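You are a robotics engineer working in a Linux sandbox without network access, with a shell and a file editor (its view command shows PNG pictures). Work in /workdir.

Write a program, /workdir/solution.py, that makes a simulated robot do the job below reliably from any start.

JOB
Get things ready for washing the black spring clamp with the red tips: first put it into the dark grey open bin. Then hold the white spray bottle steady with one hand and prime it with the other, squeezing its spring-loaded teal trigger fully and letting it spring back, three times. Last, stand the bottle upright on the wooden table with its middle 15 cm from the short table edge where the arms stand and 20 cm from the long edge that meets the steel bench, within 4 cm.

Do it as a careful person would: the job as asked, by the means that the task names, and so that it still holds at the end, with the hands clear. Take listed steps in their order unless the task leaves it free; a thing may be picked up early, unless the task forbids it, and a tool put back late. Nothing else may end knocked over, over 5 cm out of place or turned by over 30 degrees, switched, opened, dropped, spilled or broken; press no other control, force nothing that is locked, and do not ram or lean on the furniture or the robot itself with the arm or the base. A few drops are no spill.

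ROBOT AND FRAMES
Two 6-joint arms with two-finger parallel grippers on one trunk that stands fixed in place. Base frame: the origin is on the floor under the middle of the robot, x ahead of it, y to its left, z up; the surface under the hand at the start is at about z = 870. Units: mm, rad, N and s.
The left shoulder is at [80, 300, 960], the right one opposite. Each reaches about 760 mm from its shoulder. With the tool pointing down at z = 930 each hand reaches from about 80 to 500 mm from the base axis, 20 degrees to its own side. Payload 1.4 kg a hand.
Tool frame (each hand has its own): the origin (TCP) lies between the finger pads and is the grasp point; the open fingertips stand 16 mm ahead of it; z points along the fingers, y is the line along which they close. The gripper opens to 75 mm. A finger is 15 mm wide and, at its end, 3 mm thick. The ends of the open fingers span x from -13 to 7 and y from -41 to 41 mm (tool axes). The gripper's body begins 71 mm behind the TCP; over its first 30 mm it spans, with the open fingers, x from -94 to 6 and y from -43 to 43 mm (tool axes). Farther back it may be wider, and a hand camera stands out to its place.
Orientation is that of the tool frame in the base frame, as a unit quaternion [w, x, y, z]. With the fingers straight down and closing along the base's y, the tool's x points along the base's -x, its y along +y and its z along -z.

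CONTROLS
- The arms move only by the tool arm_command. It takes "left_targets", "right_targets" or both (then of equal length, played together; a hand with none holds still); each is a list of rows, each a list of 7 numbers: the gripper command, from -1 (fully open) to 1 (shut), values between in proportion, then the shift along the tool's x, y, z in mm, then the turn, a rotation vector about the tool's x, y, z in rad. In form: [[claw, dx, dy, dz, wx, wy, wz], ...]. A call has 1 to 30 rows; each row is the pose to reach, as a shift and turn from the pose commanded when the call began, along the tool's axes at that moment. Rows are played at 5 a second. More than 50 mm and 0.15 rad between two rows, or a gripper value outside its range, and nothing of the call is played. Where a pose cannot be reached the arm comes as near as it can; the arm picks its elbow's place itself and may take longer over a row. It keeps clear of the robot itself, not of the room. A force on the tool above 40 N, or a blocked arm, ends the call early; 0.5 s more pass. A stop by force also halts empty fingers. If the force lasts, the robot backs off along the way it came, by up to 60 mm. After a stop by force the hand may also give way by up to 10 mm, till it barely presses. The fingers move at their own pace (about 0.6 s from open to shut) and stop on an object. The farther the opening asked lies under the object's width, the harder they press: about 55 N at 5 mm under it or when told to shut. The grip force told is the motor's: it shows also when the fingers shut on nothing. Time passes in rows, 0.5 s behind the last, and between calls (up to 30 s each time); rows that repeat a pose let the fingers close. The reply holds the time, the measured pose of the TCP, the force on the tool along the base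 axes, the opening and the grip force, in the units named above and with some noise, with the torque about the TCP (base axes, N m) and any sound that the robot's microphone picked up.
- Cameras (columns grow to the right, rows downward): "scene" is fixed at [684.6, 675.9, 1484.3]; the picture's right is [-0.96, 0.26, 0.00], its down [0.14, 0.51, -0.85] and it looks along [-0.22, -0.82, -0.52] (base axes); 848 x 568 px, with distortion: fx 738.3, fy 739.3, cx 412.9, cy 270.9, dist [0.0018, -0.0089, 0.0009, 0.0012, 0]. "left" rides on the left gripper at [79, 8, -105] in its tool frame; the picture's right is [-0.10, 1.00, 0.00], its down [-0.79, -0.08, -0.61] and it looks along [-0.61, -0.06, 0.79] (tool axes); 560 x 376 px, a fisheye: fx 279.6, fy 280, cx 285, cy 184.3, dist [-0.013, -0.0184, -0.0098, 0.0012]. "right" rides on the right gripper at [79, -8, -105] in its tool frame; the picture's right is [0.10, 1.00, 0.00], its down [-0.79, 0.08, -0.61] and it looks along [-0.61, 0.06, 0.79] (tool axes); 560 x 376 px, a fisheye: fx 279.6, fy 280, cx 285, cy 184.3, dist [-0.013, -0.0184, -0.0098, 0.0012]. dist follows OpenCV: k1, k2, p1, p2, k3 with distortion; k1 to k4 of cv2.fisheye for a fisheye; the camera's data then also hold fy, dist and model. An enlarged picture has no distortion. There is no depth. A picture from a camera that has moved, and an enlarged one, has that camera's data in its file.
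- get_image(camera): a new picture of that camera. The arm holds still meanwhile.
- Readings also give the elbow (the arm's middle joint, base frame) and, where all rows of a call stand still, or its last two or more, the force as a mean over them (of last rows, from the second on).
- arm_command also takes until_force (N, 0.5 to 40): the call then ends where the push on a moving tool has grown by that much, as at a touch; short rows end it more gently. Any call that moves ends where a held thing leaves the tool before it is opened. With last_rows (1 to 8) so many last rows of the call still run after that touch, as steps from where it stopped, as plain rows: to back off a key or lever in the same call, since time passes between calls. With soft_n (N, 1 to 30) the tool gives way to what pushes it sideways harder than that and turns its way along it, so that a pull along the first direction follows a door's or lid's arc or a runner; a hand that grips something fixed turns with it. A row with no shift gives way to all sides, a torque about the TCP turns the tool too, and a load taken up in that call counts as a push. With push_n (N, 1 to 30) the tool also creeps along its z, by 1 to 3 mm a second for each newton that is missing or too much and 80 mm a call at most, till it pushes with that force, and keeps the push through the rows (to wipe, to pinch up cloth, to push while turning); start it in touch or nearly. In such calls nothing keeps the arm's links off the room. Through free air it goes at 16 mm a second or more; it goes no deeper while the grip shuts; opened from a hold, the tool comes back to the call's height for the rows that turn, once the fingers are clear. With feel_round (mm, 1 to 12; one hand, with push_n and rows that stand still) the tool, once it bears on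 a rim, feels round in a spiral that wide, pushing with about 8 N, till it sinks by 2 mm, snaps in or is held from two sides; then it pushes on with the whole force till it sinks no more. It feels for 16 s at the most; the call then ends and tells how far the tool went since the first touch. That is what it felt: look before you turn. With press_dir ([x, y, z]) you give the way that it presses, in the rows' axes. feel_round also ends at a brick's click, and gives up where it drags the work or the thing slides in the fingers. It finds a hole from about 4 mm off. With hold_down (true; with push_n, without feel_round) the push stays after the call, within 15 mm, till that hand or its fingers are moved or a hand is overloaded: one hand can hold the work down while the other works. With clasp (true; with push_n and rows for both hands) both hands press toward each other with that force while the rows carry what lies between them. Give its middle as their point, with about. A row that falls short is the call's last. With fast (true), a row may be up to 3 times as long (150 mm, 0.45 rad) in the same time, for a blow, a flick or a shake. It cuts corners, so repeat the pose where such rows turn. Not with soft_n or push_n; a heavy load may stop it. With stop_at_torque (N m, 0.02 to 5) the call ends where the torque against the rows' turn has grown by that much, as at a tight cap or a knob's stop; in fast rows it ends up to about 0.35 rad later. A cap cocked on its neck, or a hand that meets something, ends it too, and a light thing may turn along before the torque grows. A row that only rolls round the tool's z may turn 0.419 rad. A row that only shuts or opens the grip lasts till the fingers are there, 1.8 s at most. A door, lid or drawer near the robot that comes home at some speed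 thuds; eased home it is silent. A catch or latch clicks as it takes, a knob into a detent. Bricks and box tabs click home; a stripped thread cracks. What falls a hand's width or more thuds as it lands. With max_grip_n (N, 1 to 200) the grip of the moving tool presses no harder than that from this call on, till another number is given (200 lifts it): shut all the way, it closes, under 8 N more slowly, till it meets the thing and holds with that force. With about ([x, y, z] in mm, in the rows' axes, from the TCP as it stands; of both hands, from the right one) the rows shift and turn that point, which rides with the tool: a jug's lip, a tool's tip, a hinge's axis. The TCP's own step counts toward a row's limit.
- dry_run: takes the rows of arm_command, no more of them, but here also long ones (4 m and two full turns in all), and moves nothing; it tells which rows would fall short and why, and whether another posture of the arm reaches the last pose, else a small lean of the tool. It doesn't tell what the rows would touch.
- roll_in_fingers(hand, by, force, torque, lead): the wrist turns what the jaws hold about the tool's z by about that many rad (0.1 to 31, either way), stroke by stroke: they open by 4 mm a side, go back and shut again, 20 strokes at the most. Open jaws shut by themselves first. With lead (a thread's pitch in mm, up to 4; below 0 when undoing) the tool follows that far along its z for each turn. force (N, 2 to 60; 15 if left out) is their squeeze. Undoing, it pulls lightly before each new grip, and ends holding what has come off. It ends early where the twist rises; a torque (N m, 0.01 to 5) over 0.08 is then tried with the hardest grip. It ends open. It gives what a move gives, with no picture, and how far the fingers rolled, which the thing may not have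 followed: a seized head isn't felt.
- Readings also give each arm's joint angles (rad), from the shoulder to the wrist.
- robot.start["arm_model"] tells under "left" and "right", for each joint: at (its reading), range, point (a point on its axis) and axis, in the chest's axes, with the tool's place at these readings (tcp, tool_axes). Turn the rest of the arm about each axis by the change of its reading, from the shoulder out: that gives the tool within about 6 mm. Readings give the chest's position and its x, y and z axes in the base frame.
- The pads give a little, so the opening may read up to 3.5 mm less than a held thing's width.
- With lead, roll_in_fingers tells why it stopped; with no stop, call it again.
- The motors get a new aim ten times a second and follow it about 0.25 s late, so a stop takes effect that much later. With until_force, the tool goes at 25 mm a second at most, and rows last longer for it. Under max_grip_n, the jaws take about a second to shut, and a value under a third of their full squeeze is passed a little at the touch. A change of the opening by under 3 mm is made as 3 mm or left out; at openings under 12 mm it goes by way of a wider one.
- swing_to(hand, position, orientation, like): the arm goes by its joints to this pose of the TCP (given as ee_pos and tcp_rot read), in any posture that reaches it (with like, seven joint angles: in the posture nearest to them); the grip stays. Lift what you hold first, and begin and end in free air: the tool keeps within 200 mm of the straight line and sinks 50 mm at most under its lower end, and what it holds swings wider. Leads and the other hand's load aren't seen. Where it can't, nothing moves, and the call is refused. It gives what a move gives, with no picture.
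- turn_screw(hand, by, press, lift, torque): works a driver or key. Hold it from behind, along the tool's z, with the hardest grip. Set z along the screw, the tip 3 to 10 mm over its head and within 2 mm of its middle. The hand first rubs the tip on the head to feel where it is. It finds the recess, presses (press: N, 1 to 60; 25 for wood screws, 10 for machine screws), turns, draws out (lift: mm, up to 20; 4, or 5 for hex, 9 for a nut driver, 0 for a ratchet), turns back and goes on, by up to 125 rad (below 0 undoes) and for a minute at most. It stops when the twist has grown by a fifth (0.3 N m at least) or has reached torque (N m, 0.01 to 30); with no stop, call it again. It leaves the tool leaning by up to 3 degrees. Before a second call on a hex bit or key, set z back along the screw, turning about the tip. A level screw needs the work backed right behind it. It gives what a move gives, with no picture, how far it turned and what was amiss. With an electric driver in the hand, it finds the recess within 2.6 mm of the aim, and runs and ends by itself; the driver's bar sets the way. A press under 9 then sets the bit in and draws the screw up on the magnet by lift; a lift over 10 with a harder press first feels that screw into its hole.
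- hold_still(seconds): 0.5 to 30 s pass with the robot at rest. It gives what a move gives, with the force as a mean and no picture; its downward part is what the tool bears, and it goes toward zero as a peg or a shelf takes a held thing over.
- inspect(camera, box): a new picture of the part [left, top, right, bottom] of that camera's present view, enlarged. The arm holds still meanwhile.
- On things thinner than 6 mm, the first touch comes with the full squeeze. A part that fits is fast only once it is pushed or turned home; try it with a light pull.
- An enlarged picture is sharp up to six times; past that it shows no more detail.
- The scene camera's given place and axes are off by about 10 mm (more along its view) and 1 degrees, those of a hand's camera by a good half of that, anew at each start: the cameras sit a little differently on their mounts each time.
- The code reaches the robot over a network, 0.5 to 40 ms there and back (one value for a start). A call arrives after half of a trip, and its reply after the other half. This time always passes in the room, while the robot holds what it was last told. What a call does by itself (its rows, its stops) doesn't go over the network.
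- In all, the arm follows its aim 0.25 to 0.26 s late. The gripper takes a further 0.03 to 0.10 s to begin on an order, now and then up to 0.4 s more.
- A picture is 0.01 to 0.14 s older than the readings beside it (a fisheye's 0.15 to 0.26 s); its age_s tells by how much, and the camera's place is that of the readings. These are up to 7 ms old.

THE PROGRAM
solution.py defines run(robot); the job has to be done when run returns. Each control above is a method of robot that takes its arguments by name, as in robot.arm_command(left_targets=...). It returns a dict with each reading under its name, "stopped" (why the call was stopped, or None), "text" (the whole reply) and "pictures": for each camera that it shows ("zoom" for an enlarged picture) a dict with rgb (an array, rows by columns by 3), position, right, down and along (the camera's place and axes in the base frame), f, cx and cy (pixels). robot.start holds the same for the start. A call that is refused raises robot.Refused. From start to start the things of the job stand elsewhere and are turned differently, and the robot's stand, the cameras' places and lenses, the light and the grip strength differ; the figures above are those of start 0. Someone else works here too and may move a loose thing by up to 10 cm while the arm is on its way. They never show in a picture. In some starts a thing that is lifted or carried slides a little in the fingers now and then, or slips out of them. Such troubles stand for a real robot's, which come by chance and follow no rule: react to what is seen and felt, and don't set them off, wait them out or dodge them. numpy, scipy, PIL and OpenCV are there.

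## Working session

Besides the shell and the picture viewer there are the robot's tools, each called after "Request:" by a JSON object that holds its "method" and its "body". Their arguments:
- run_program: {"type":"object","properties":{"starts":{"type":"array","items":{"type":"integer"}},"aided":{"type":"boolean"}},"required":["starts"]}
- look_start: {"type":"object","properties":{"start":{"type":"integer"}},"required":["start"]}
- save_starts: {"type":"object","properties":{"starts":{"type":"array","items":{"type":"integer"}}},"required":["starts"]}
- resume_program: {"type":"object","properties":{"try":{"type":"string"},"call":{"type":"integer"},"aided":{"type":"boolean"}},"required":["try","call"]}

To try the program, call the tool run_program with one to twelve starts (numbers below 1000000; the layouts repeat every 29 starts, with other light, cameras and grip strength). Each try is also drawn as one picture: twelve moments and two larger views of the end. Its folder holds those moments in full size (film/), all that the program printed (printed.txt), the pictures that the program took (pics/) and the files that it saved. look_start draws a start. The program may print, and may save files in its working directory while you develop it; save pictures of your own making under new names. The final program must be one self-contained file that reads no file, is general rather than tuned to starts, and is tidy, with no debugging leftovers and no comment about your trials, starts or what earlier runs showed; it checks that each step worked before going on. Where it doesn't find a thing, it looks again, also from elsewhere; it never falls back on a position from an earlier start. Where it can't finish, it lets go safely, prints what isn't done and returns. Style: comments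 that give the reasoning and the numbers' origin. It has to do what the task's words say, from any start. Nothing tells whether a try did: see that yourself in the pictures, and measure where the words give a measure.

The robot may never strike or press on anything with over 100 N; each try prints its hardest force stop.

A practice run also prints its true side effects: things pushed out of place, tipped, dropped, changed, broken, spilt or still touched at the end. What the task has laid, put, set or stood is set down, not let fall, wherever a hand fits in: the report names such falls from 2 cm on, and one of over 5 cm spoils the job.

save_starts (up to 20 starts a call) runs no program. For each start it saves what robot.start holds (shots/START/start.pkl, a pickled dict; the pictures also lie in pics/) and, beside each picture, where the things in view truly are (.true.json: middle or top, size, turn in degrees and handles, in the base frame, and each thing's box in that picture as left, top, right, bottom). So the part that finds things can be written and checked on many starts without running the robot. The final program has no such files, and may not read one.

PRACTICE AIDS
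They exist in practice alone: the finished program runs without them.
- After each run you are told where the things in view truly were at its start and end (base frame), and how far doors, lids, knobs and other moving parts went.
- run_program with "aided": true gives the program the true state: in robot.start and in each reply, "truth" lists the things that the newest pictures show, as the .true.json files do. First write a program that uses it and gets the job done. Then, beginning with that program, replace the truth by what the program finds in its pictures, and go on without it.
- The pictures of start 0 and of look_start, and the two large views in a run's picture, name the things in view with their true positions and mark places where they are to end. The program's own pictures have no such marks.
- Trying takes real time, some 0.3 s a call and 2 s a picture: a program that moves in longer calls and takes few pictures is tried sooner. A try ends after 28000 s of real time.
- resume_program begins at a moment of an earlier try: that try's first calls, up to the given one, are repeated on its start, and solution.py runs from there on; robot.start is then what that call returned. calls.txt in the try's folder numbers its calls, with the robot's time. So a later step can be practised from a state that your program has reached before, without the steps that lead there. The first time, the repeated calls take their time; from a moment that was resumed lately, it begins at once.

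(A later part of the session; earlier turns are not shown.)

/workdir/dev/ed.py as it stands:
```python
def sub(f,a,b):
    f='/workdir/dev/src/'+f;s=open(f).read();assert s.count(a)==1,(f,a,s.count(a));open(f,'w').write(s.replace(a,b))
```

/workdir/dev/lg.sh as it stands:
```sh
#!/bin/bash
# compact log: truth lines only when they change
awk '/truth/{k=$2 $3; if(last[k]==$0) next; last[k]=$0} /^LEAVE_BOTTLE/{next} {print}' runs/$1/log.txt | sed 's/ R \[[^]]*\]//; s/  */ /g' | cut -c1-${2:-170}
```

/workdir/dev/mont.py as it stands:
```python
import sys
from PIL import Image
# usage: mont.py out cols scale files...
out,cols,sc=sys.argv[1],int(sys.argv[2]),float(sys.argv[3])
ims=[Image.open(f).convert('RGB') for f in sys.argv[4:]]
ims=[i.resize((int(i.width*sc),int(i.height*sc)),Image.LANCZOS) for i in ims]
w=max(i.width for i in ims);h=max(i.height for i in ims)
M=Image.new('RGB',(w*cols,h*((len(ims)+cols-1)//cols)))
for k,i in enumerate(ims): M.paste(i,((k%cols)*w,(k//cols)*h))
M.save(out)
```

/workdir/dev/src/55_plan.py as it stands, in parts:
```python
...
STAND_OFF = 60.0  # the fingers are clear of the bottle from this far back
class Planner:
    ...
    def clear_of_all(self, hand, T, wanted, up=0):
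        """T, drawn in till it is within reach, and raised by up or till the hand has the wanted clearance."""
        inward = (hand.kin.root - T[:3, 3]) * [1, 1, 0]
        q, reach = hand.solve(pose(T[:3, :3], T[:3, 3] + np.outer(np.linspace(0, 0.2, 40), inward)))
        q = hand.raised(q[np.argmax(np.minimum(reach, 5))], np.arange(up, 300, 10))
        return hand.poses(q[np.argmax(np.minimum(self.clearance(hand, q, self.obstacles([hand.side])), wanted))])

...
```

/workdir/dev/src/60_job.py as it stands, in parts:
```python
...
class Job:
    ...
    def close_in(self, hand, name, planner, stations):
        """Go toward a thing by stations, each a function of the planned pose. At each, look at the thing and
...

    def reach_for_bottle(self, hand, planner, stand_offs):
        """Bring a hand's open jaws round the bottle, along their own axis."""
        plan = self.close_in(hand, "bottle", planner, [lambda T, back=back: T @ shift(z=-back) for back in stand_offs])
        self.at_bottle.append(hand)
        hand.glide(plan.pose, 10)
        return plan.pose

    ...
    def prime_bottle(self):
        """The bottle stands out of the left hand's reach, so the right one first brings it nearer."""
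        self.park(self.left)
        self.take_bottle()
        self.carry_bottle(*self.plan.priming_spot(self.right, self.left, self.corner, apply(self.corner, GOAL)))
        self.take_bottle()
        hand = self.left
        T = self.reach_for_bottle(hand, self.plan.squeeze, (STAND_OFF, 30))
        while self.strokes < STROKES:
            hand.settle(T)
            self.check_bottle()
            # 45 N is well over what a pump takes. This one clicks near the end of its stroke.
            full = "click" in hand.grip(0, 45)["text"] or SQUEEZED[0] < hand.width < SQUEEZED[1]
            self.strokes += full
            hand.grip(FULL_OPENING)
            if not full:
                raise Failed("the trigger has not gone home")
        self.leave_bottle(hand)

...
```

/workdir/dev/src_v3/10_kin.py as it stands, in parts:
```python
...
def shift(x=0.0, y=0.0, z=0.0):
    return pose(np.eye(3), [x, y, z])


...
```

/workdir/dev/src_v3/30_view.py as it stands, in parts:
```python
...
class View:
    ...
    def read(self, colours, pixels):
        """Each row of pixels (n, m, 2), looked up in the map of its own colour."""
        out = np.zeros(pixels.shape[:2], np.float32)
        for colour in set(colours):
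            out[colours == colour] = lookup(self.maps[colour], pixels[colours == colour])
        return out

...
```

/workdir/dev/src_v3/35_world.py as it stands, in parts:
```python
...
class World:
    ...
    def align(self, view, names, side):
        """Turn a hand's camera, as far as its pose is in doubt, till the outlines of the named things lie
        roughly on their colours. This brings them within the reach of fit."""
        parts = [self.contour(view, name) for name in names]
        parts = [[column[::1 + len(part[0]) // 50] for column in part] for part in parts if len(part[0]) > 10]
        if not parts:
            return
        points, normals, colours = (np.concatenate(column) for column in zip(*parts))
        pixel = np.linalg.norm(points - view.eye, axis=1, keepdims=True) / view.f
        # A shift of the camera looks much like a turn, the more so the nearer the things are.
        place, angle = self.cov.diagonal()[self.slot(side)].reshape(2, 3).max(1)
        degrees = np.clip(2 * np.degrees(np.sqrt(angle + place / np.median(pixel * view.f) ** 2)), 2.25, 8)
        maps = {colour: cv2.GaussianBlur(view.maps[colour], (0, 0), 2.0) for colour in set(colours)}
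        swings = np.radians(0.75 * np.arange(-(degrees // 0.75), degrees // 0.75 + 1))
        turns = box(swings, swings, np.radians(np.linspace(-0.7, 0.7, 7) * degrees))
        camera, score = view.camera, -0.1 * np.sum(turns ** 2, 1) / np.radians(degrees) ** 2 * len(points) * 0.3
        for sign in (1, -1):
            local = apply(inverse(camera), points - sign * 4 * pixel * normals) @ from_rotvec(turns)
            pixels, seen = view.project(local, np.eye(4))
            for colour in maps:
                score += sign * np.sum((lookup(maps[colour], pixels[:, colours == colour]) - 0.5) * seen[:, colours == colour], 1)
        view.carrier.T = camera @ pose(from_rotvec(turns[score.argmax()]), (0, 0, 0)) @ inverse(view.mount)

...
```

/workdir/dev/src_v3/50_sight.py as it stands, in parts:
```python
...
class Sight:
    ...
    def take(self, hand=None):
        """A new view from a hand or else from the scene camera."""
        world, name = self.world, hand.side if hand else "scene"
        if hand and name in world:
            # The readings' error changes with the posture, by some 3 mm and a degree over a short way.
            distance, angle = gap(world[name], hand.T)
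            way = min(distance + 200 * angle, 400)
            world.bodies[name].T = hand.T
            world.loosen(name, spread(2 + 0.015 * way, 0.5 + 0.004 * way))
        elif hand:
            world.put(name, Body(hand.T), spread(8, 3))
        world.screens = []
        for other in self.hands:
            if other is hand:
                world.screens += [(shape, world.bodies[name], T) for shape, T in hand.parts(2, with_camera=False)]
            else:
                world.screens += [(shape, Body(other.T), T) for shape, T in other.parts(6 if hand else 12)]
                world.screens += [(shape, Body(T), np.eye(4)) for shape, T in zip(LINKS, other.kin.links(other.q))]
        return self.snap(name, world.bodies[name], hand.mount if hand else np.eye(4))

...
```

```bash
cd /workdir; cat > /tmp/e2.py <<'EOF'
exec(open('/workdir/dev/ed.py').read())
sub('50_sight.py','way = min(distance + 200 * angle, 400)','way = min(distance + 200 * angle, 700)')
sub('35_world.py','np.clip(2 * np.degrees(np.sqrt(angle + place / np.median(pixel * view.f) ** 2)), 2.25, 8)','np.clip(2.5 * np.degrees(np.sqrt(angle + place / np.median(pixel * view.f) ** 2)), 2.25, 12)')
sub('60_job.py','''    def reach_for_bottle(self, hand, planner, stand_offs):
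        """Bring a hand's open jaws round the bottle, along their own axis."""
        plan = self.close_in(hand, "bottle", planner, [lambda T, back=back: T @ shift(z=-back) for back in stand_offs])
''','''    def reach_for_bottle(self, hand, planner, stand_offs):
        """Bring a hand's open jaws round the bottle, along their own axis."""
        stations = [lambda T: self.plan.clear_of_all(hand, T @ shift(z=-stand_offs[0]), 25)]
        stations += [lambda T, back=back: T @ shift(z=-back) for back in stand_offs[1:]]
        plan = self.close_in(hand, "bottle", planner, stations)
''')
sub('60_job.py','(STAND_OFF, 30))','(STAND_OFF + 60, STAND_OFF, 30))')
EOF
python3 /tmp/e2.py; dev/build.sh
```

```text
built
```

Request:
{"method": "run_program", "body": {"starts": [18,51,52,56,57,87,32,33], "aided": true}}

```text
start 18: the program ran to its end; ended at 328 s after 136 calls; force stops 0; side effects: none; picture: runs/038_start18/film.png
truly, at the start (base frame, mm): spring clamp middle [691.0, 267.0, 879.0], turned 80.0 degrees; parts bin middle [649.0, 40.0, 910.0], turned 160.0 degrees; spray bottle middle [668.0, -120.0, 1005.0], turned 0.0 degrees; spray bottle trigger middle [631.0, -120.0, 1095.0], turned to -0.0 degrees (shut 0.0, open 20.0); work table middle [2000.0, 140.0, 435.0], turned 0.0 degrees; hold-down block middle [560.0, 272.0, 900.0], turned 10.0 degrees; routing jig middle [570.0, 555.0, 895.0], turned -2.0 degrees; hold-down block middle [750.0, 357.0, 900.0], turned 170.0 degrees; parts tub middle [795.0, 247.0, 895.0], turned 3.0 degrees; hex key middle [819.0, -336.0, 872.0], turned 0.0 degrees; wood screw middle [812.0, -235.0, 873.0], turned 30.0 degrees; hex nut middle [820.0, -270.0, 874.0], turned 20.0 degrees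; hex nut middle [817.0, -200.0, 874.0], turned 0.0 degrees; wood screw middle [825.0, -360.0, 873.0], turned 4.0 degrees
truly, at the end (base frame, mm): spring clamp middle [642.0, 25.0, 883.0], turned 64.0 degrees; parts bin middle [649.0, 40.0, 910.0], turned 160.0 degrees; spray bottle middle [597.0, -201.0, 1005.0], turned 0.0 degrees; spray bottle trigger middle [560.0, -201.0, 1095.0], turned to -0.0 degrees (shut 0.0, open 20.0); work table middle [2000.0, 140.0, 435.0], turned 0.0 degrees; hold-down block middle [560.0, 272.0, 900.0], turned 10.0 degrees; routing jig middle [570.0, 555.0, 895.0], turned -2.0 degrees; hold-down block middle [750.0, 357.0, 900.0], turned 170.0 degrees; parts tub middle [805.0, 245.0, 895.0], turned -5.0 degrees; hex key middle [819.0, -336.0, 872.0], turned 0.0 degrees; wood screw middle [812.0, -235.0, 873.0], turned 30.0 degrees; hex nut middle [820.0, -270.0, 874.0], turned 20.0 degrees; hex nut middle [817.0, -200.0, 874.0], turned 0.0 degrees
truly, parts that move: spray bottle trigger turns from 0 (shut) to 20 (open) degrees: -0 at the start, -0 to 20 on the way, -0 at the end
Trouble: stopped in row 11 (right hand): the held thing left the tool; the commanded pose is now the measured one.
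Trouble: stopped in row 8 (right hand): the held thing left the tool; the commanded pose is now the measured one.
Trouble: stopped in row 8 (right hand): the held thing left the tool; the commanded pose is now the measured one.
Done: the clamp is in the bin, and the bottle is primed and stands in its place.

start 51: the program ran to its end; ended at 222 s after 91 calls; force stops 0; side effects: none; picture: runs/038_start51/film.png
truly, at the start (base frame, mm): spring clamp middle [691.0, 206.0, 879.0], turned 80.0 degrees; parts bin middle [674.0, 2.0, 910.0], turned 36.0 degrees; spray bottle middle [668.0, -170.0, 1005.0], turned 0.0 degrees; spray bottle trigger middle [631.0, -170.0, 1095.0], turned to -0.0 degrees (shut 0.0, open 20.0); work table middle [2000.0, 90.0, 435.0], turned 0.0 degrees; hold-down block middle [560.0, 211.0, 900.0], turned 10.0 degrees; routing jig middle [570.0, 505.0, 895.0], turned -2.0 degrees; hold-down block middle [750.0, 296.0, 900.0], turned 170.0 degrees; parts tub middle [795.0, 186.0, 895.0], turned 3.0 degrees; wood screw middle [812.0, -285.0, 873.0], turned 30.0 degrees; hex key middle [819.0, -386.0, 872.0], turned 0.0 degrees; hex nut middle [817.0, -250.0, 874.0], turned 0.0 degrees; hex nut middle [820.0, -320.0, 874.0], turned 20.0 degrees; wood screw middle [825.0, -410.0, 873.0], turned 4.0 degrees
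truly, at the end (base frame, mm): spring clamp middle [684.0, 13.0, 883.0], turned 0.0 degrees; parts bin middle [675.0, 0.0, 910.0], turned 37.0 degrees; spray bottle middle [608.0, -251.0, 1005.0], turned 5.0 degrees; spray bottle trigger middle [572.0, -253.0, 1095.0], turned to -0.0 degrees (shut 0.0, open 20.0); work table middle [2000.0, 90.0, 435.0], turned 0.0 degrees; hold-down block middle [560.0, 211.0, 900.0], turned 10.0 degrees; routing jig middle [570.0, 505.0, 895.0], turned -2.0 degrees; hold-down block middle [750.0, 296.0, 900.0], turned 170.0 degrees; wood screw middle [812.0, -285.0, 873.0], turned 30.0 degrees; hex nut middle [817.0, -250.0, 874.0], turned 0.0 degrees; hex nut middle [820.0, -320.0, 874.0], turned 20.0 degrees; hex key middle [819.0, -386.0, 872.0], turned 0.0 degrees; parts tub middle [808.0, 183.0, 895.0], turned -8.0 degrees
truly, parts that move: spray bottle trigger turns from 0 (shut) to 20 (open) degrees: -0 at the start, -0 to 20 on the way, -0 at the end
Done: the clamp is in the bin, and the bottle is primed and stands in its place.

start 52: the program ran to its end; ended at 226 s after 91 calls; force stops 0; side effects: none; picture: runs/038_start52/film.png
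truly, at the start (base frame, mm): spring clamp middle [737.0, 170.0, 879.0], turned 80.0 degrees; parts bin middle [602.0, -12.0, 910.0], turned -58.0 degrees; spray bottle middle [668.0, -170.0, 1005.0], turned 0.0 degrees; spray bottle trigger middle [631.0, -170.0, 1095.0], turned to -0.0 degrees (shut 0.0, open 20.0); work table middle [2000.0, 90.0, 435.0], turned 0.0 degrees; hold-down block middle [606.0, 175.0, 900.0], turned 10.0 degrees; routing jig middle [570.0, 505.0, 895.0], turned -2.0 degrees; hold-down block middle [796.0, 260.0, 900.0], turned 170.0 degrees; wood screw middle [812.0, -285.0, 873.0], turned 30.0 degrees; hex key middle [819.0, -386.0, 872.0], turned 0.0 degrees; hex nut middle [817.0, -250.0, 874.0], turned 0.0 degrees; hex nut middle [820.0, -320.0, 874.0], turned 20.0 degrees
truly, at the end (base frame, mm): spring clamp middle [614.0, -1.0, 883.0], turned 32.0 degrees; parts bin middle [602.0, -12.0, 910.0], turned -59.0 degrees; spray bottle middle [589.0, -233.0, 1005.0], turned 0.0 degrees; spray bottle trigger middle [553.0, -234.0, 1095.0], turned to -0.0 degrees (shut 0.0, open 20.0); work table middle [2000.0, 90.0, 435.0], turned 0.0 degrees; routing jig middle [570.0, 505.0, 895.0], turned -2.0 degrees; hold-down block middle [606.0, 175.0, 900.0], turned 10.0 degrees; hold-down block middle [796.0, 260.0, 900.0], turned 170.0 degrees; wood screw middle [812.0, -285.0, 873.0], turned 30.0 degrees; hex nut middle [817.0, -250.0, 874.0], turned 0.0 degrees; hex nut middle [820.0, -320.0, 874.0], turned 20.0 degrees; hex key middle [819.0, -386.0, 872.0], turned 0.0 degrees
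truly, parts that move: spray bottle trigger turns from 0 (shut) to 20 (open) degrees: -0 at the start, -0 to 20 on the way, -0 at the end; work table left upper drawer slides from 0 (shut) to 320 (open) mm: 0 at the start, 0 to 0 on the way, 0 at the end
Done: the clamp is in the bin, and the bottle is primed and stands in its place.

start 56: the program ran to its end; ended at 357 s after 143 calls; force stops 0; side effects: spray tipped; spray was dropped, not set down; picture: runs/038_start56/film.png
truly, at the start (base frame, mm): spring clamp middle [691.0, 264.0, 879.0], turned 80.0 degrees; parts bin middle [531.0, 28.0, 910.0], turned 99.0 degrees; spray bottle middle [668.0, -120.0, 1005.0], turned 0.0 degrees; spray bottle trigger middle [631.0, -120.0, 1095.0], turned to -0.0 degrees (shut 0.0, open 20.0); work table middle [2000.0, 140.0, 435.0], turned 0.0 degrees; hold-down block middle [560.0, 269.0, 900.0], turned 10.0 degrees; routing jig middle [570.0, 555.0, 895.0], turned -2.0 degrees; hold-down block middle [750.0, 354.0, 900.0], turned 170.0 degrees; parts tub middle [795.0, 244.0, 895.0], turned 3.0 degrees; hex key middle [819.0, -336.0, 872.0], turned 0.0 degrees; wood screw middle [812.0, -235.0, 873.0], turned 30.0 degrees; hex nut middle [820.0, -270.0, 874.0], turned 20.0 degrees; hex nut middle [817.0, -200.0, 874.0], turned 0.0 degrees; wood screw middle [825.0, -360.0, 873.0], turned 4.0 degrees
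truly, at the end (base frame, mm): spring clamp middle [555.0, 69.0, 883.0], turned -2.0 degrees; parts bin middle [526.0, 59.0, 910.0], turned 95.0 degrees; spray bottle middle [661.0, -87.0, 897.0], turned -86.0 degrees; spray bottle trigger middle [749.0, -44.0, 895.0], turned to -0.0 degrees (shut 0.0, open 20.0); work table middle [2000.0, 140.0, 435.0], turned 0.0 degrees; hold-down block middle [560.0, 269.0, 900.0], turned 10.0 degrees; routing jig middle [570.0, 555.0, 895.0], turned -2.0 degrees; hold-down block middle [750.0, 354.0, 900.0], turned 170.0 degrees; parts tub middle [800.0, 243.0, 895.0], turned -1.0 degrees; hex key middle [819.0, -336.0, 872.0], turned 0.0 degrees; wood screw middle [812.0, -235.0, 873.0], turned 30.0 degrees; hex nut middle [820.0, -270.0, 874.0], turned 20.0 degrees; hex nut middle [817.0, -200.0, 874.0], turned 0.0 degrees; wood screw middle [825.0, -360.0, 873.0], turned 4.0 degrees
truly, parts that move: spray bottle trigger turns from 0 (shut) to 20 (open) degrees: -0 at the start, -0 to 20 on the way, -0 at the end
Trouble: stopped in row 16 (right hand): the held thing left the tool; the commanded pose is now the measured one.
Trouble: stopped in row 15 (right hand): the held thing left the tool; the commanded pose is now the measured one.
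Trouble: the bottle is not where it was.
Trouble: the bottle is not where it was.
Trouble: the bottle is not where it was.
Trouble: the right hand cannot get at the bottle.
Trouble: the right hand cannot get at the bottle.
Trouble: the right hand cannot get at the bottle.
Not done: standing the bottle in its place.

start 57: the program ran to its end; ended at 205 s after 85 calls; force stops 0; side effects: none; picture: runs/038_start57/film.png
truly, at the start (base frame, mm): spring clamp middle [725.0, 170.0, 879.0], turned 80.0 degrees; parts bin middle [572.0, 26.0, 910.0], turned -172.0 degrees; spray bottle middle [668.0, -170.0, 1005.0], turned 0.0 degrees; spray bottle trigger middle [631.0, -170.0, 1095.0], turned to -0.0 degrees (shut 0.0, open 20.0); work table middle [2000.0, 90.0, 435.0], turned 0.0 degrees; hold-down block middle [594.0, 175.0, 900.0], turned 10.0 degrees; routing jig middle [570.0, 505.0, 895.0], turned -2.0 degrees; hold-down block middle [784.0, 260.0, 900.0], turned 170.0 degrees; wood screw middle [812.0, -285.0, 873.0], turned 30.0 degrees; hex key middle [819.0, -386.0, 872.0], turned 0.0 degrees; hex nut middle [817.0, -250.0, 874.0], turned 0.0 degrees; hex nut middle [820.0, -320.0, 874.0], turned 20.0 degrees; wood screw middle [825.0, -410.0, 873.0], turned 4.0 degrees
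truly, at the end (base frame, mm): spring clamp middle [577.0, 29.0, 883.0], turned 97.0 degrees; parts bin middle [572.0, 26.0, 910.0], turned -172.0 degrees; spray bottle middle [592.0, -246.0, 1005.0], turned 4.0 degrees; spray bottle trigger middle [556.0, -249.0, 1095.0], turned to -0.0 degrees (shut 0.0, open 20.0); work table middle [2000.0, 90.0, 435.0], turned 0.0 degrees; hold-down block middle [594.0, 175.0, 900.0], turned 10.0 degrees; routing jig middle [570.0, 505.0, 895.0], turned -2.0 degrees; hold-down block middle [784.0, 260.0, 900.0], turned 170.0 degrees; wood screw middle [812.0, -285.0, 873.0], turned 30.0 degrees; hex key middle [819.0, -386.0, 872.0], turned 0.0 degrees; hex nut middle [817.0, -250.0, 874.0], turned 0.0 degrees; hex nut middle [820.0, -320.0, 874.0], turned 20.0 degrees
truly, parts that move: spray bottle trigger turns from 0 (shut) to 20 (open) degrees: -0 at the start, -0 to 20 on the way, -0 at the end
Done: the clamp is in the bin, and the bottle is primed and stands in its place.

start 87: the program ran to its end; ended at 230 s after 91 calls; force stops 0; side effects: none; picture: runs/038_start87/film.png
truly, at the start (base frame, mm): spring clamp middle [675.0, 61.0, 879.0], turned 20.0 degrees; parts bin middle [515.0, -19.0, 910.0], turned 97.0 degrees; spray bottle middle [668.0, -170.0, 1005.0], turned 0.0 degrees; spray bottle trigger middle [631.0, -170.0, 1095.0], turned to -0.0 degrees (shut 0.0, open 20.0); work table middle [2000.0, 90.0, 435.0], turned 0.0 degrees; hold-down block middle [560.0, 145.0, 900.0], turned 10.0 degrees; routing jig middle [570.0, 505.0, 895.0], turned -2.0 degrees; hold-down block middle [750.0, 230.0, 900.0], turned 170.0 degrees; hex key middle [819.0, -386.0, 872.0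], turned 0.0 degrees; hex nut middle [820.0, -320.0, 874.0], turned 20.0 degrees; hex nut middle [817.0, -250.0, 874.0], turned 0.0 degrees; parts tub middle [795.0, 120.0, 895.0], turned 3.0 degrees
truly, at the end (base frame, mm): spring clamp middle [533.0, -17.0, 883.0], turned 12.0 degrees; parts bin middle [515.0, -19.0, 910.0], turned 97.0 degrees; spray bottle middle [578.0, -240.0, 1005.0], turned 4.0 degrees; spray bottle trigger middle [542.0, -242.0, 1095.0], turned to -0.0 degrees (shut 0.0, open 20.0); work table middle [2000.0, 90.0, 435.0], turned 0.0 degrees; hold-down block middle [560.0, 145.0, 900.0], turned 10.0 degrees; routing jig middle [570.0, 505.0, 895.0], turned -2.0 degrees; hold-down block middle [750.0, 230.0, 900.0], turned 170.0 degrees; wood screw middle [812.0, -285.0, 873.0], turned 30.0 degrees; hex nut middle [817.0, -250.0, 874.0], turned 0.0 degrees; hex nut middle [820.0, -320.0, 874.0], turned 20.0 degrees; hex key middle [819.0, -386.0, 872.0], turned 0.0 degrees; parts tub middle [795.0, 120.0, 895.0], turned 3.0 degrees
truly, parts that move: spray bottle trigger turns from 0 (shut) to 20 (open) degrees: -0 at the start, -0 to 20 on the way, -0 at the end
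Done: the clamp is in the bin, and the bottle is primed and stands in its place.

start 32: the program ran to its end; ended at 251 s after 103 calls; force stops 0; side effects: none; picture: runs/038_start32/film.png
truly, at the start (base frame, mm): spring clamp middle [691.0, 270.0, 879.0], turned 80.0 degrees; parts bin middle [563.0, 101.0, 910.0], turned -136.0 degrees; spray bottle middle [668.0, -120.0, 1005.0], turned 0.0 degrees; spray bottle trigger middle [631.0, -120.0, 1095.0], turned to -0.0 degrees (shut 0.0, open 20.0); work table middle [2000.0, 140.0, 435.0], turned 0.0 degrees; hold-down block middle [560.0, 275.0, 900.0], turned 10.0 degrees; routing jig middle [570.0, 555.0, 895.0], turned -2.0 degrees; hold-down block middle [750.0, 360.0, 900.0], turned 170.0 degrees; parts tub middle [795.0, 250.0, 895.0], turned 3.0 degrees; hex key middle [819.0, -336.0, 872.0], turned 0.0 degrees; wood screw middle [812.0, -235.0, 873.0], turned 30.0 degrees; hex nut middle [820.0, -270.0, 874.0], turned 20.0 degrees; hex nut middle [817.0, -200.0, 874.0], turned 0.0 degrees; wood screw middle [825.0, -360.0, 873.0], turned 4.0 degrees
truly, at the end (base frame, mm): spring clamp middle [574.0, 101.0, 883.0], turned 136.0 degrees; parts bin middle [565.0, 102.0, 910.0], turned -135.0 degrees; spray bottle middle [593.0, -194.0, 1005.0], turned -1.0 degrees; spray bottle trigger middle [556.0, -193.0, 1095.0], turned to -0.0 degrees (shut 0.0, open 20.0); work table middle [2000.0, 140.0, 435.0], turned 0.0 degrees; hold-down block middle [560.0, 275.0, 900.0], turned 10.0 degrees; routing jig middle [570.0, 555.0, 895.0], turned -2.0 degrees; hold-down block middle [750.0, 360.0, 900.0], turned 170.0 degrees; hex key middle [819.0, -336.0, 872.0],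 turned 0.0 degrees; wood screw middle [812.0, -235.0, 873.0], turned 30.0 degrees; hex nut middle [820.0, -270.0, 874.0], turned 20.0 degrees; hex nut middle [817.0, -200.0, 874.0], turned 0.0 degrees; parts tub middle [804.0, 249.0, 895.0], turned -5.0 degrees; wood screw middle [825.0, -360.0, 873.0], turned 4.0 degrees
truly, parts that move: spray bottle trigger turns from 0 (shut) to 20 (open) degrees: -0 at the start, -0 to 20 on the way, -0 at the end
Trouble: the bottle stands off its place.
Done: the clamp is in the bin, and the bottle is primed and stands in its place.

start 33: the program ran to its end; ended at 207 s after 84 calls; force stops 0; side effects: none; picture: runs/038_start33/film.png
truly, at the start (base frame, mm): spring clamp middle [741.0, 270.0, 879.0], turned 80.0 degrees; parts bin middle [674.0, 130.0, 910.0], turned 3.0 degrees; spray bottle middle [668.0, -70.0, 1005.0], turned 0.0 degrees; spray bottle trigger middle [631.0, -70.0, 1095.0], turned to -0.0 degrees (shut 0.0, open 20.0); work table middle [2000.0, 190.0, 435.0], turned 0.0 degrees; hold-down block middle [610.0, 275.0, 900.0], turned 10.0 degrees; routing jig middle [570.0, 605.0, 895.0], turned -2.0 degrees; hold-down block middle [800.0, 360.0, 900.0], turned 170.0 degrees; hex key middle [819.0, -286.0, 872.0], turned 0.0 degrees; wood screw middle [825.0, -310.0, 873.0], turned 4.0 degrees; hex nut middle [820.0, -220.0, 874.0], turned 20.0 degrees; wood screw middle [812.0, -185.0, 873.0], turned 30.0 degrees; hex nut middle [817.0, -150.0, 874.0], turned 0.0 degrees; parts tub middle [845.0, 250.0, 895.0], turned 3.0 degrees
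truly, at the end (base frame, mm): spring clamp middle [675.0, 117.0, 883.0], turned 96.0 degrees; parts bin middle [674.0, 130.0, 910.0], turned 3.0 degrees; spray bottle middle [593.0, -143.0, 1005.0], turned 2.0 degrees; spray bottle trigger middle [556.0, -144.0, 1095.0], turned to -0.0 degrees (shut 0.0, open 20.0); work table middle [2000.0, 190.0, 435.0], turned 0.0 degrees; hold-down block middle [610.0, 275.0, 900.0], turned 10.0 degrees; routing jig middle [570.0, 605.0, 895.0], turned -2.0 degrees; hold-down block middle [800.0, 360.0, 900.0], turned 170.0 degrees; hex key middle [819.0, -286.0, 872.0], turned 0.0 degrees; wood screw middle [825.0, -310.0, 873.0], turned 4.0 degrees; hex nut middle [820.0, -220.0, 874.0], turned 20.0 degrees; wood screw middle [812.0, -185.0, 873.0], turned 30.0 degrees
truly, parts that move: spray bottle trigger turns from 0 (shut) to 20 (open) degrees: -0 at the start, -0 to 20 on the way, -0 at the end
Done: the clamp is in the bin, and the bottle is primed and stands in its place.
```

```bash
cd /workdir; dev/lg.sh 038_start56 150 | sed -n '/^LAY_CLAMP/,/^PRIME_BOTTLE/p' | sed 's/bl[?]* [0-9/]*//g'; dev/lg.sh 038_start56 150 | grep -B4 -A9 STOPPED | grep -v "^ head" | sed 's/bl[?]* [0-9/]*//g'
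```

```text
LAY_CLAMP
 load 7 0.9 [ 2.2 -3.3 1.3] [ 0.7 -0.1 -10.1] w 49.0 [706 263 938|69 -2 -5]
 release 2 fall 35 [543 38 925|84 20 159] [ 1. -8. 2.] [-19. 61. 45.]
 truth spring clamp [[461.0, 111.0, 1020.0], 12.0, 35]
 l #20 move 284 [466 122 1028|80 23 148] miss [1.2 0. 2. ] [-0.1 -0.9 0.1] F [ 2. -0. -0.] w 49.0
 load 8 0.59 [-0.4 0.1 1.8] [ 3. -0.7 0.7] w 49.0 [473 120 1015|11 -31 21]
 look 9 left bin bo 75/211 bi 93/400 err [ 4.2 -0.7 6.2] [-0.7 -3.3 0.2] [536 32 870|98 0 0]
 release 2 fall 37 [542 39 925|82 21 158] [ 1. -8. 2.] [-21. 60. 44.]
 truth spring clamp [[510.0, 59.0, 977.0], 10.0, 32]
 l #23 move 82 [515 69 987|81 23 154] miss [-1.4 -1.2 1.3] [-0.3 -0.2 -0. ] F [-3. 1. 0.] w 49.0
 load 10 0.46 [0. 0. 0.] [0. 0. 0.] w 49.0 [520 67 974|9 -25 23]
 look 11 left bin bo 86/206 bi 96/298 err [ 4.2 -1.8 5. ] [-0.4 -3.3 0.1] [537 32 870|98 0 0]
 release 2 fall 37 [543 39 925|82 21 158] [ 1. -8. 2.] [-21. 60. 44.]
 truth spring clamp [[539.0, 29.0, 1003.0], 11.0, 33]
 l #26 move 48 [543 38 1011|78 24 149] miss [ 1. -1.8 0.1] [ 0.2 -0.3 -0.2] F [-3. 3. -2.] w 49.0
 truth spring clamp [[539.0, 29.0, 1002.0], 12.0, 33]
 l #27 move 1 [543 39 1010|79 24 148] miss [ 1.2 -0.3 2.1] [-0. -0.5 0.3] F [1. 1. 0.] w 49.0
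 truth spring clamp [[540.0, 27.0, 917.0], 5.0, 32]
 l #28 move 82 [544 39 927|82 21 157] miss [0.3 0.3 1.4] [-0.1 -0.4 -0.1] F [-5. 2. 0.] w 47.9
 look 12 left bin bo 67/223 bi 99/285 err [ 4.2 -1.7 3.3] [-0.8 -3.2 -0.5] [538 33 870|98 0 -0]
LET_GO
 truth spring clamp [[550.0, 37.0, 883.0], 11.0, 0]
 l #30 grip [61.] w 60.8 gf 0.0 shift [ 0. -0.2 -0.7] [0. 0. 0.]
 l #31 move 111 [541 42 1038|77 25 145] miss [0.9 1.6 0.9] [-0.1 0.2 0.2] F [ 3. -2. 0.] w 60.8
CLAMP_IS_IN_BIN
 look 13 scene None bo 96/250 bi 98/325 tu 92/178  
 red True
PRIME_BOTTLE
 r #41 grip [ 0 10] w 23.9 gf 11.7 shift [ 1.3 -0.8 -5.2] [-0.3 0.7 0.2]
 r #42 grip [ 0 200] w 23.9 gf 58.7 shift [0. 0. 0.] [0. 0. 0.]
 spot 3 [542 -244 870|-161 0 0]
CARRY_BOTTLE
 STOPPED stopped in row 16 (right hand): the held thing left the tool; the commanded pose is now the measured one
 truth spray bottle [[611.0, -167.0, 1005.0], 8.0, 0]
>>> Trouble: stopped in row 16 (right hand): the held thing left the tool; the commanded pose is now the measured one.
RECOVER
 r #44 grip [75.] w 74.9 gf 0.1 shift [0. 0. 0.] [0. 0. 0.]
 r #45 move 93 [492 -221 1235|-134 88 -146] miss [-2.3 -1.3 2.7] [-0. -0.8 -0.1] F [2. 1. 2.] w 74.9
 look 17 scene None bi 99/124 tu 99/181   bo? 0/203 
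 l #47 move 6 [411 298 1025|180 15 -180] miss [ 0.9 -1.6 -4.6] [-0.4 0.7 -0.3] F [-1. 0. -1.] w 60.8
 r #48 move 243 [409 -301 1028|180 15 -180] miss [-1.2 -1.6 -2.2] [-0.1 1. -0.2] F [-4. 0. -3.] w 74.9
 look 18 scene None bi 98/383 tu 99/180   bo 98/157 
--
 truth spray bottle [[520.0, -241.0, 1005.0], 19.0, 0]
 l #94 move 468 [410 302 1029|-180 15 180] miss [-0.6 2.1 -0.9] [0.2 0.3 0.1] F [-2. -0. -0.] w 74.9
 last 0 [603 -199 870|-180 0 0]
CARRY_BOTTLE
 STOPPED stopped in row 15 (right hand): the held thing left the tool; the commanded pose is now the measured one
 truth spray bottle [[546.0, -231.0, 1005.0], 14.0, 0]
>>> Trouble: stopped in row 15 (right hand): the held thing left the tool; the commanded pose is now the measured one.
RECOVER
 r #96 grip [75.] w 74.5 gf 0.0 shift [0. 0. 0.] [0. 0. 0.]
 r #97 move 91 [478 -239 1237|-165 77 -176] miss [-1. -0.1 2. ] [ 0. -0.2 0.3] F [1. 1. 2.] w 74.5
 look 29 scene None bi 99/120 tu 99/180   bo? 0/153 
 l #99 move 5 [411 298 1032|-180 16 -180] miss [ 1.1 -2.1 1.8] [-0.3 -0.7 -0.1] F [ 2. -0. 2.] w 74.9
 r #100 move 235 [411 -300 1027|180 15 -180] miss [ 1.4 0.1 -3.1] [-0.1 0.2 -0.4] F [-3. 0. -1.] w 74.5
 look 30 scene None bi 98/383 tu 99/177   bo? 0/151 
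```

```bash
cd /workdir; dev/lg.sh 038_start56 150 | awk '/STOPPED/{n++} n==2' | sed 's/bl[?]* [0-9/]*//g' | sed -n '9,42p' | grep -v "^ head"; python3 dev/mont.py /tmp/m.png 2 0.6 runs/038_start56/ov29.jpg runs/038_start56/ov30.jpg runs/038_start56/ov31.jpg runs/038_start56/ov17.jpg
```

```text
 r #100 move 235 [411 -300 1027|180 15 -180] miss [ 1.4 0.1 -3.1] [-0.1 0.2 -0.4] F [-3. 0. -1.] w 74.5
 look 30 scene None bi 98/383 tu 99/177   bo? 0/151 
STAND_BOTTLE
 l #102 move 3 [409 300 1031|-180 16 180] miss [-0.6 0.3 1.3] [-0. -0.2 0.1] F [-2. -0. -1.] w 74.9
 truth spring clamp [[555.0, 69.0, 883.0], -2.0, 0]
 truth spray bottle [[662.0, -88.0, 898.0], -86.0, 91]
 r #103 move 217 [560 -223 1161|-173 61 -180] miss [ 2.5 0.5 -4.4] [-0.1 0.3 -0.5] F [ 4. -0. 4.] w 74.5
 look 31 right bottle bi? 0/6 tu 97/114  bo? 1/248 err [ 0.2 -3.7 -10.3] [ 0.2 2.8 -1. ] [643 -213 870|-173 0 0]
 truth spray bottle [[662.0, -87.0, 897.0], -86.0, 91]
 look 32 scene bottle bi 62/145 tu 99/178   bo? 0/32 [643 -213 870|-173 0 0]
>>> Trouble: the bottle is not where it was.
RECOVER
 truth spray bottle [[661.0, -87.0, 897.0], -86.0, 91]
 look 33 scene None bi 62/144 tu 99/178   bo? 0/32 
 l #107 move 2 [411 299 1030|180 16 180] miss [ 0.8 -0.6 -0.3] [ 0.1 -0.3 -0.1] F [-1. 0. 0.] w 74.9
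 r #108 move 216 [406 -300 1034|-180 16 180] miss [-4.3 -0. 3.8] [ 0.1 -0.3 0.3] F [ 0. 1. -0.] w 74.5
 look 34 scene None tu 99/178   bo 49/93 bi 97/378 
 NEW bottle [569 -176 870|-172 -0 -0]
 NEW bin [531 61 870|94 -0 0]
STAND_BOTTLE
 l #110 move 2 [409 301 1029|-180 15 -180] miss [-0.9 0.3 -1. ] [-0.3 0.3 0. ] F [-1. -1. -2.] w 74.9
 r #111 move 189 [483 -187 1159|-172 61 -180] miss [-1. 0.6 -6.6] [-0.1 0.7 -0. ] F [-2. -2. -2.] w 74.5
 look 35 right bottle tu 98/112  bo? 8/258 bi 94/64 err [ 1. -3.4 -8.1] [-0.2 2.9 -0.8] [569 -176 870|-172 -0 -0]
 look 36 scene bottle tu 99/177   bo? 14/109 bi 98/56 [569 -176 870|-172 -0 -0]
>>> Trouble: the bottle is not where it was.
RECOVER
 look 37 scene None tu 99/177   bo? 13/108 bi 98/56 
 l #115 move 1 [410 300 1029|-180 15 -180] miss [ 0.2 0.1 -0.5] [-0.1 0.1 0.3] F [-0. -0. -2.] w 74.9
 r #116 move 191 [411 -299 1030|-180 15 180] miss [1.1 0.8 0.2] [0.2 0.6 0.1] F [-5. -0. -3.] w 74.5
 look 38 scene None tu 99/178   bo 57/83 bi 97/375 
STAND_BOTTLE
 l #118 move 2 [411 300 1032|180 16 180] miss [0.8 0.4 1.7] [ 0.1 -0.5 -0.1] F [ 2. 0. -0.] w 74.9
```

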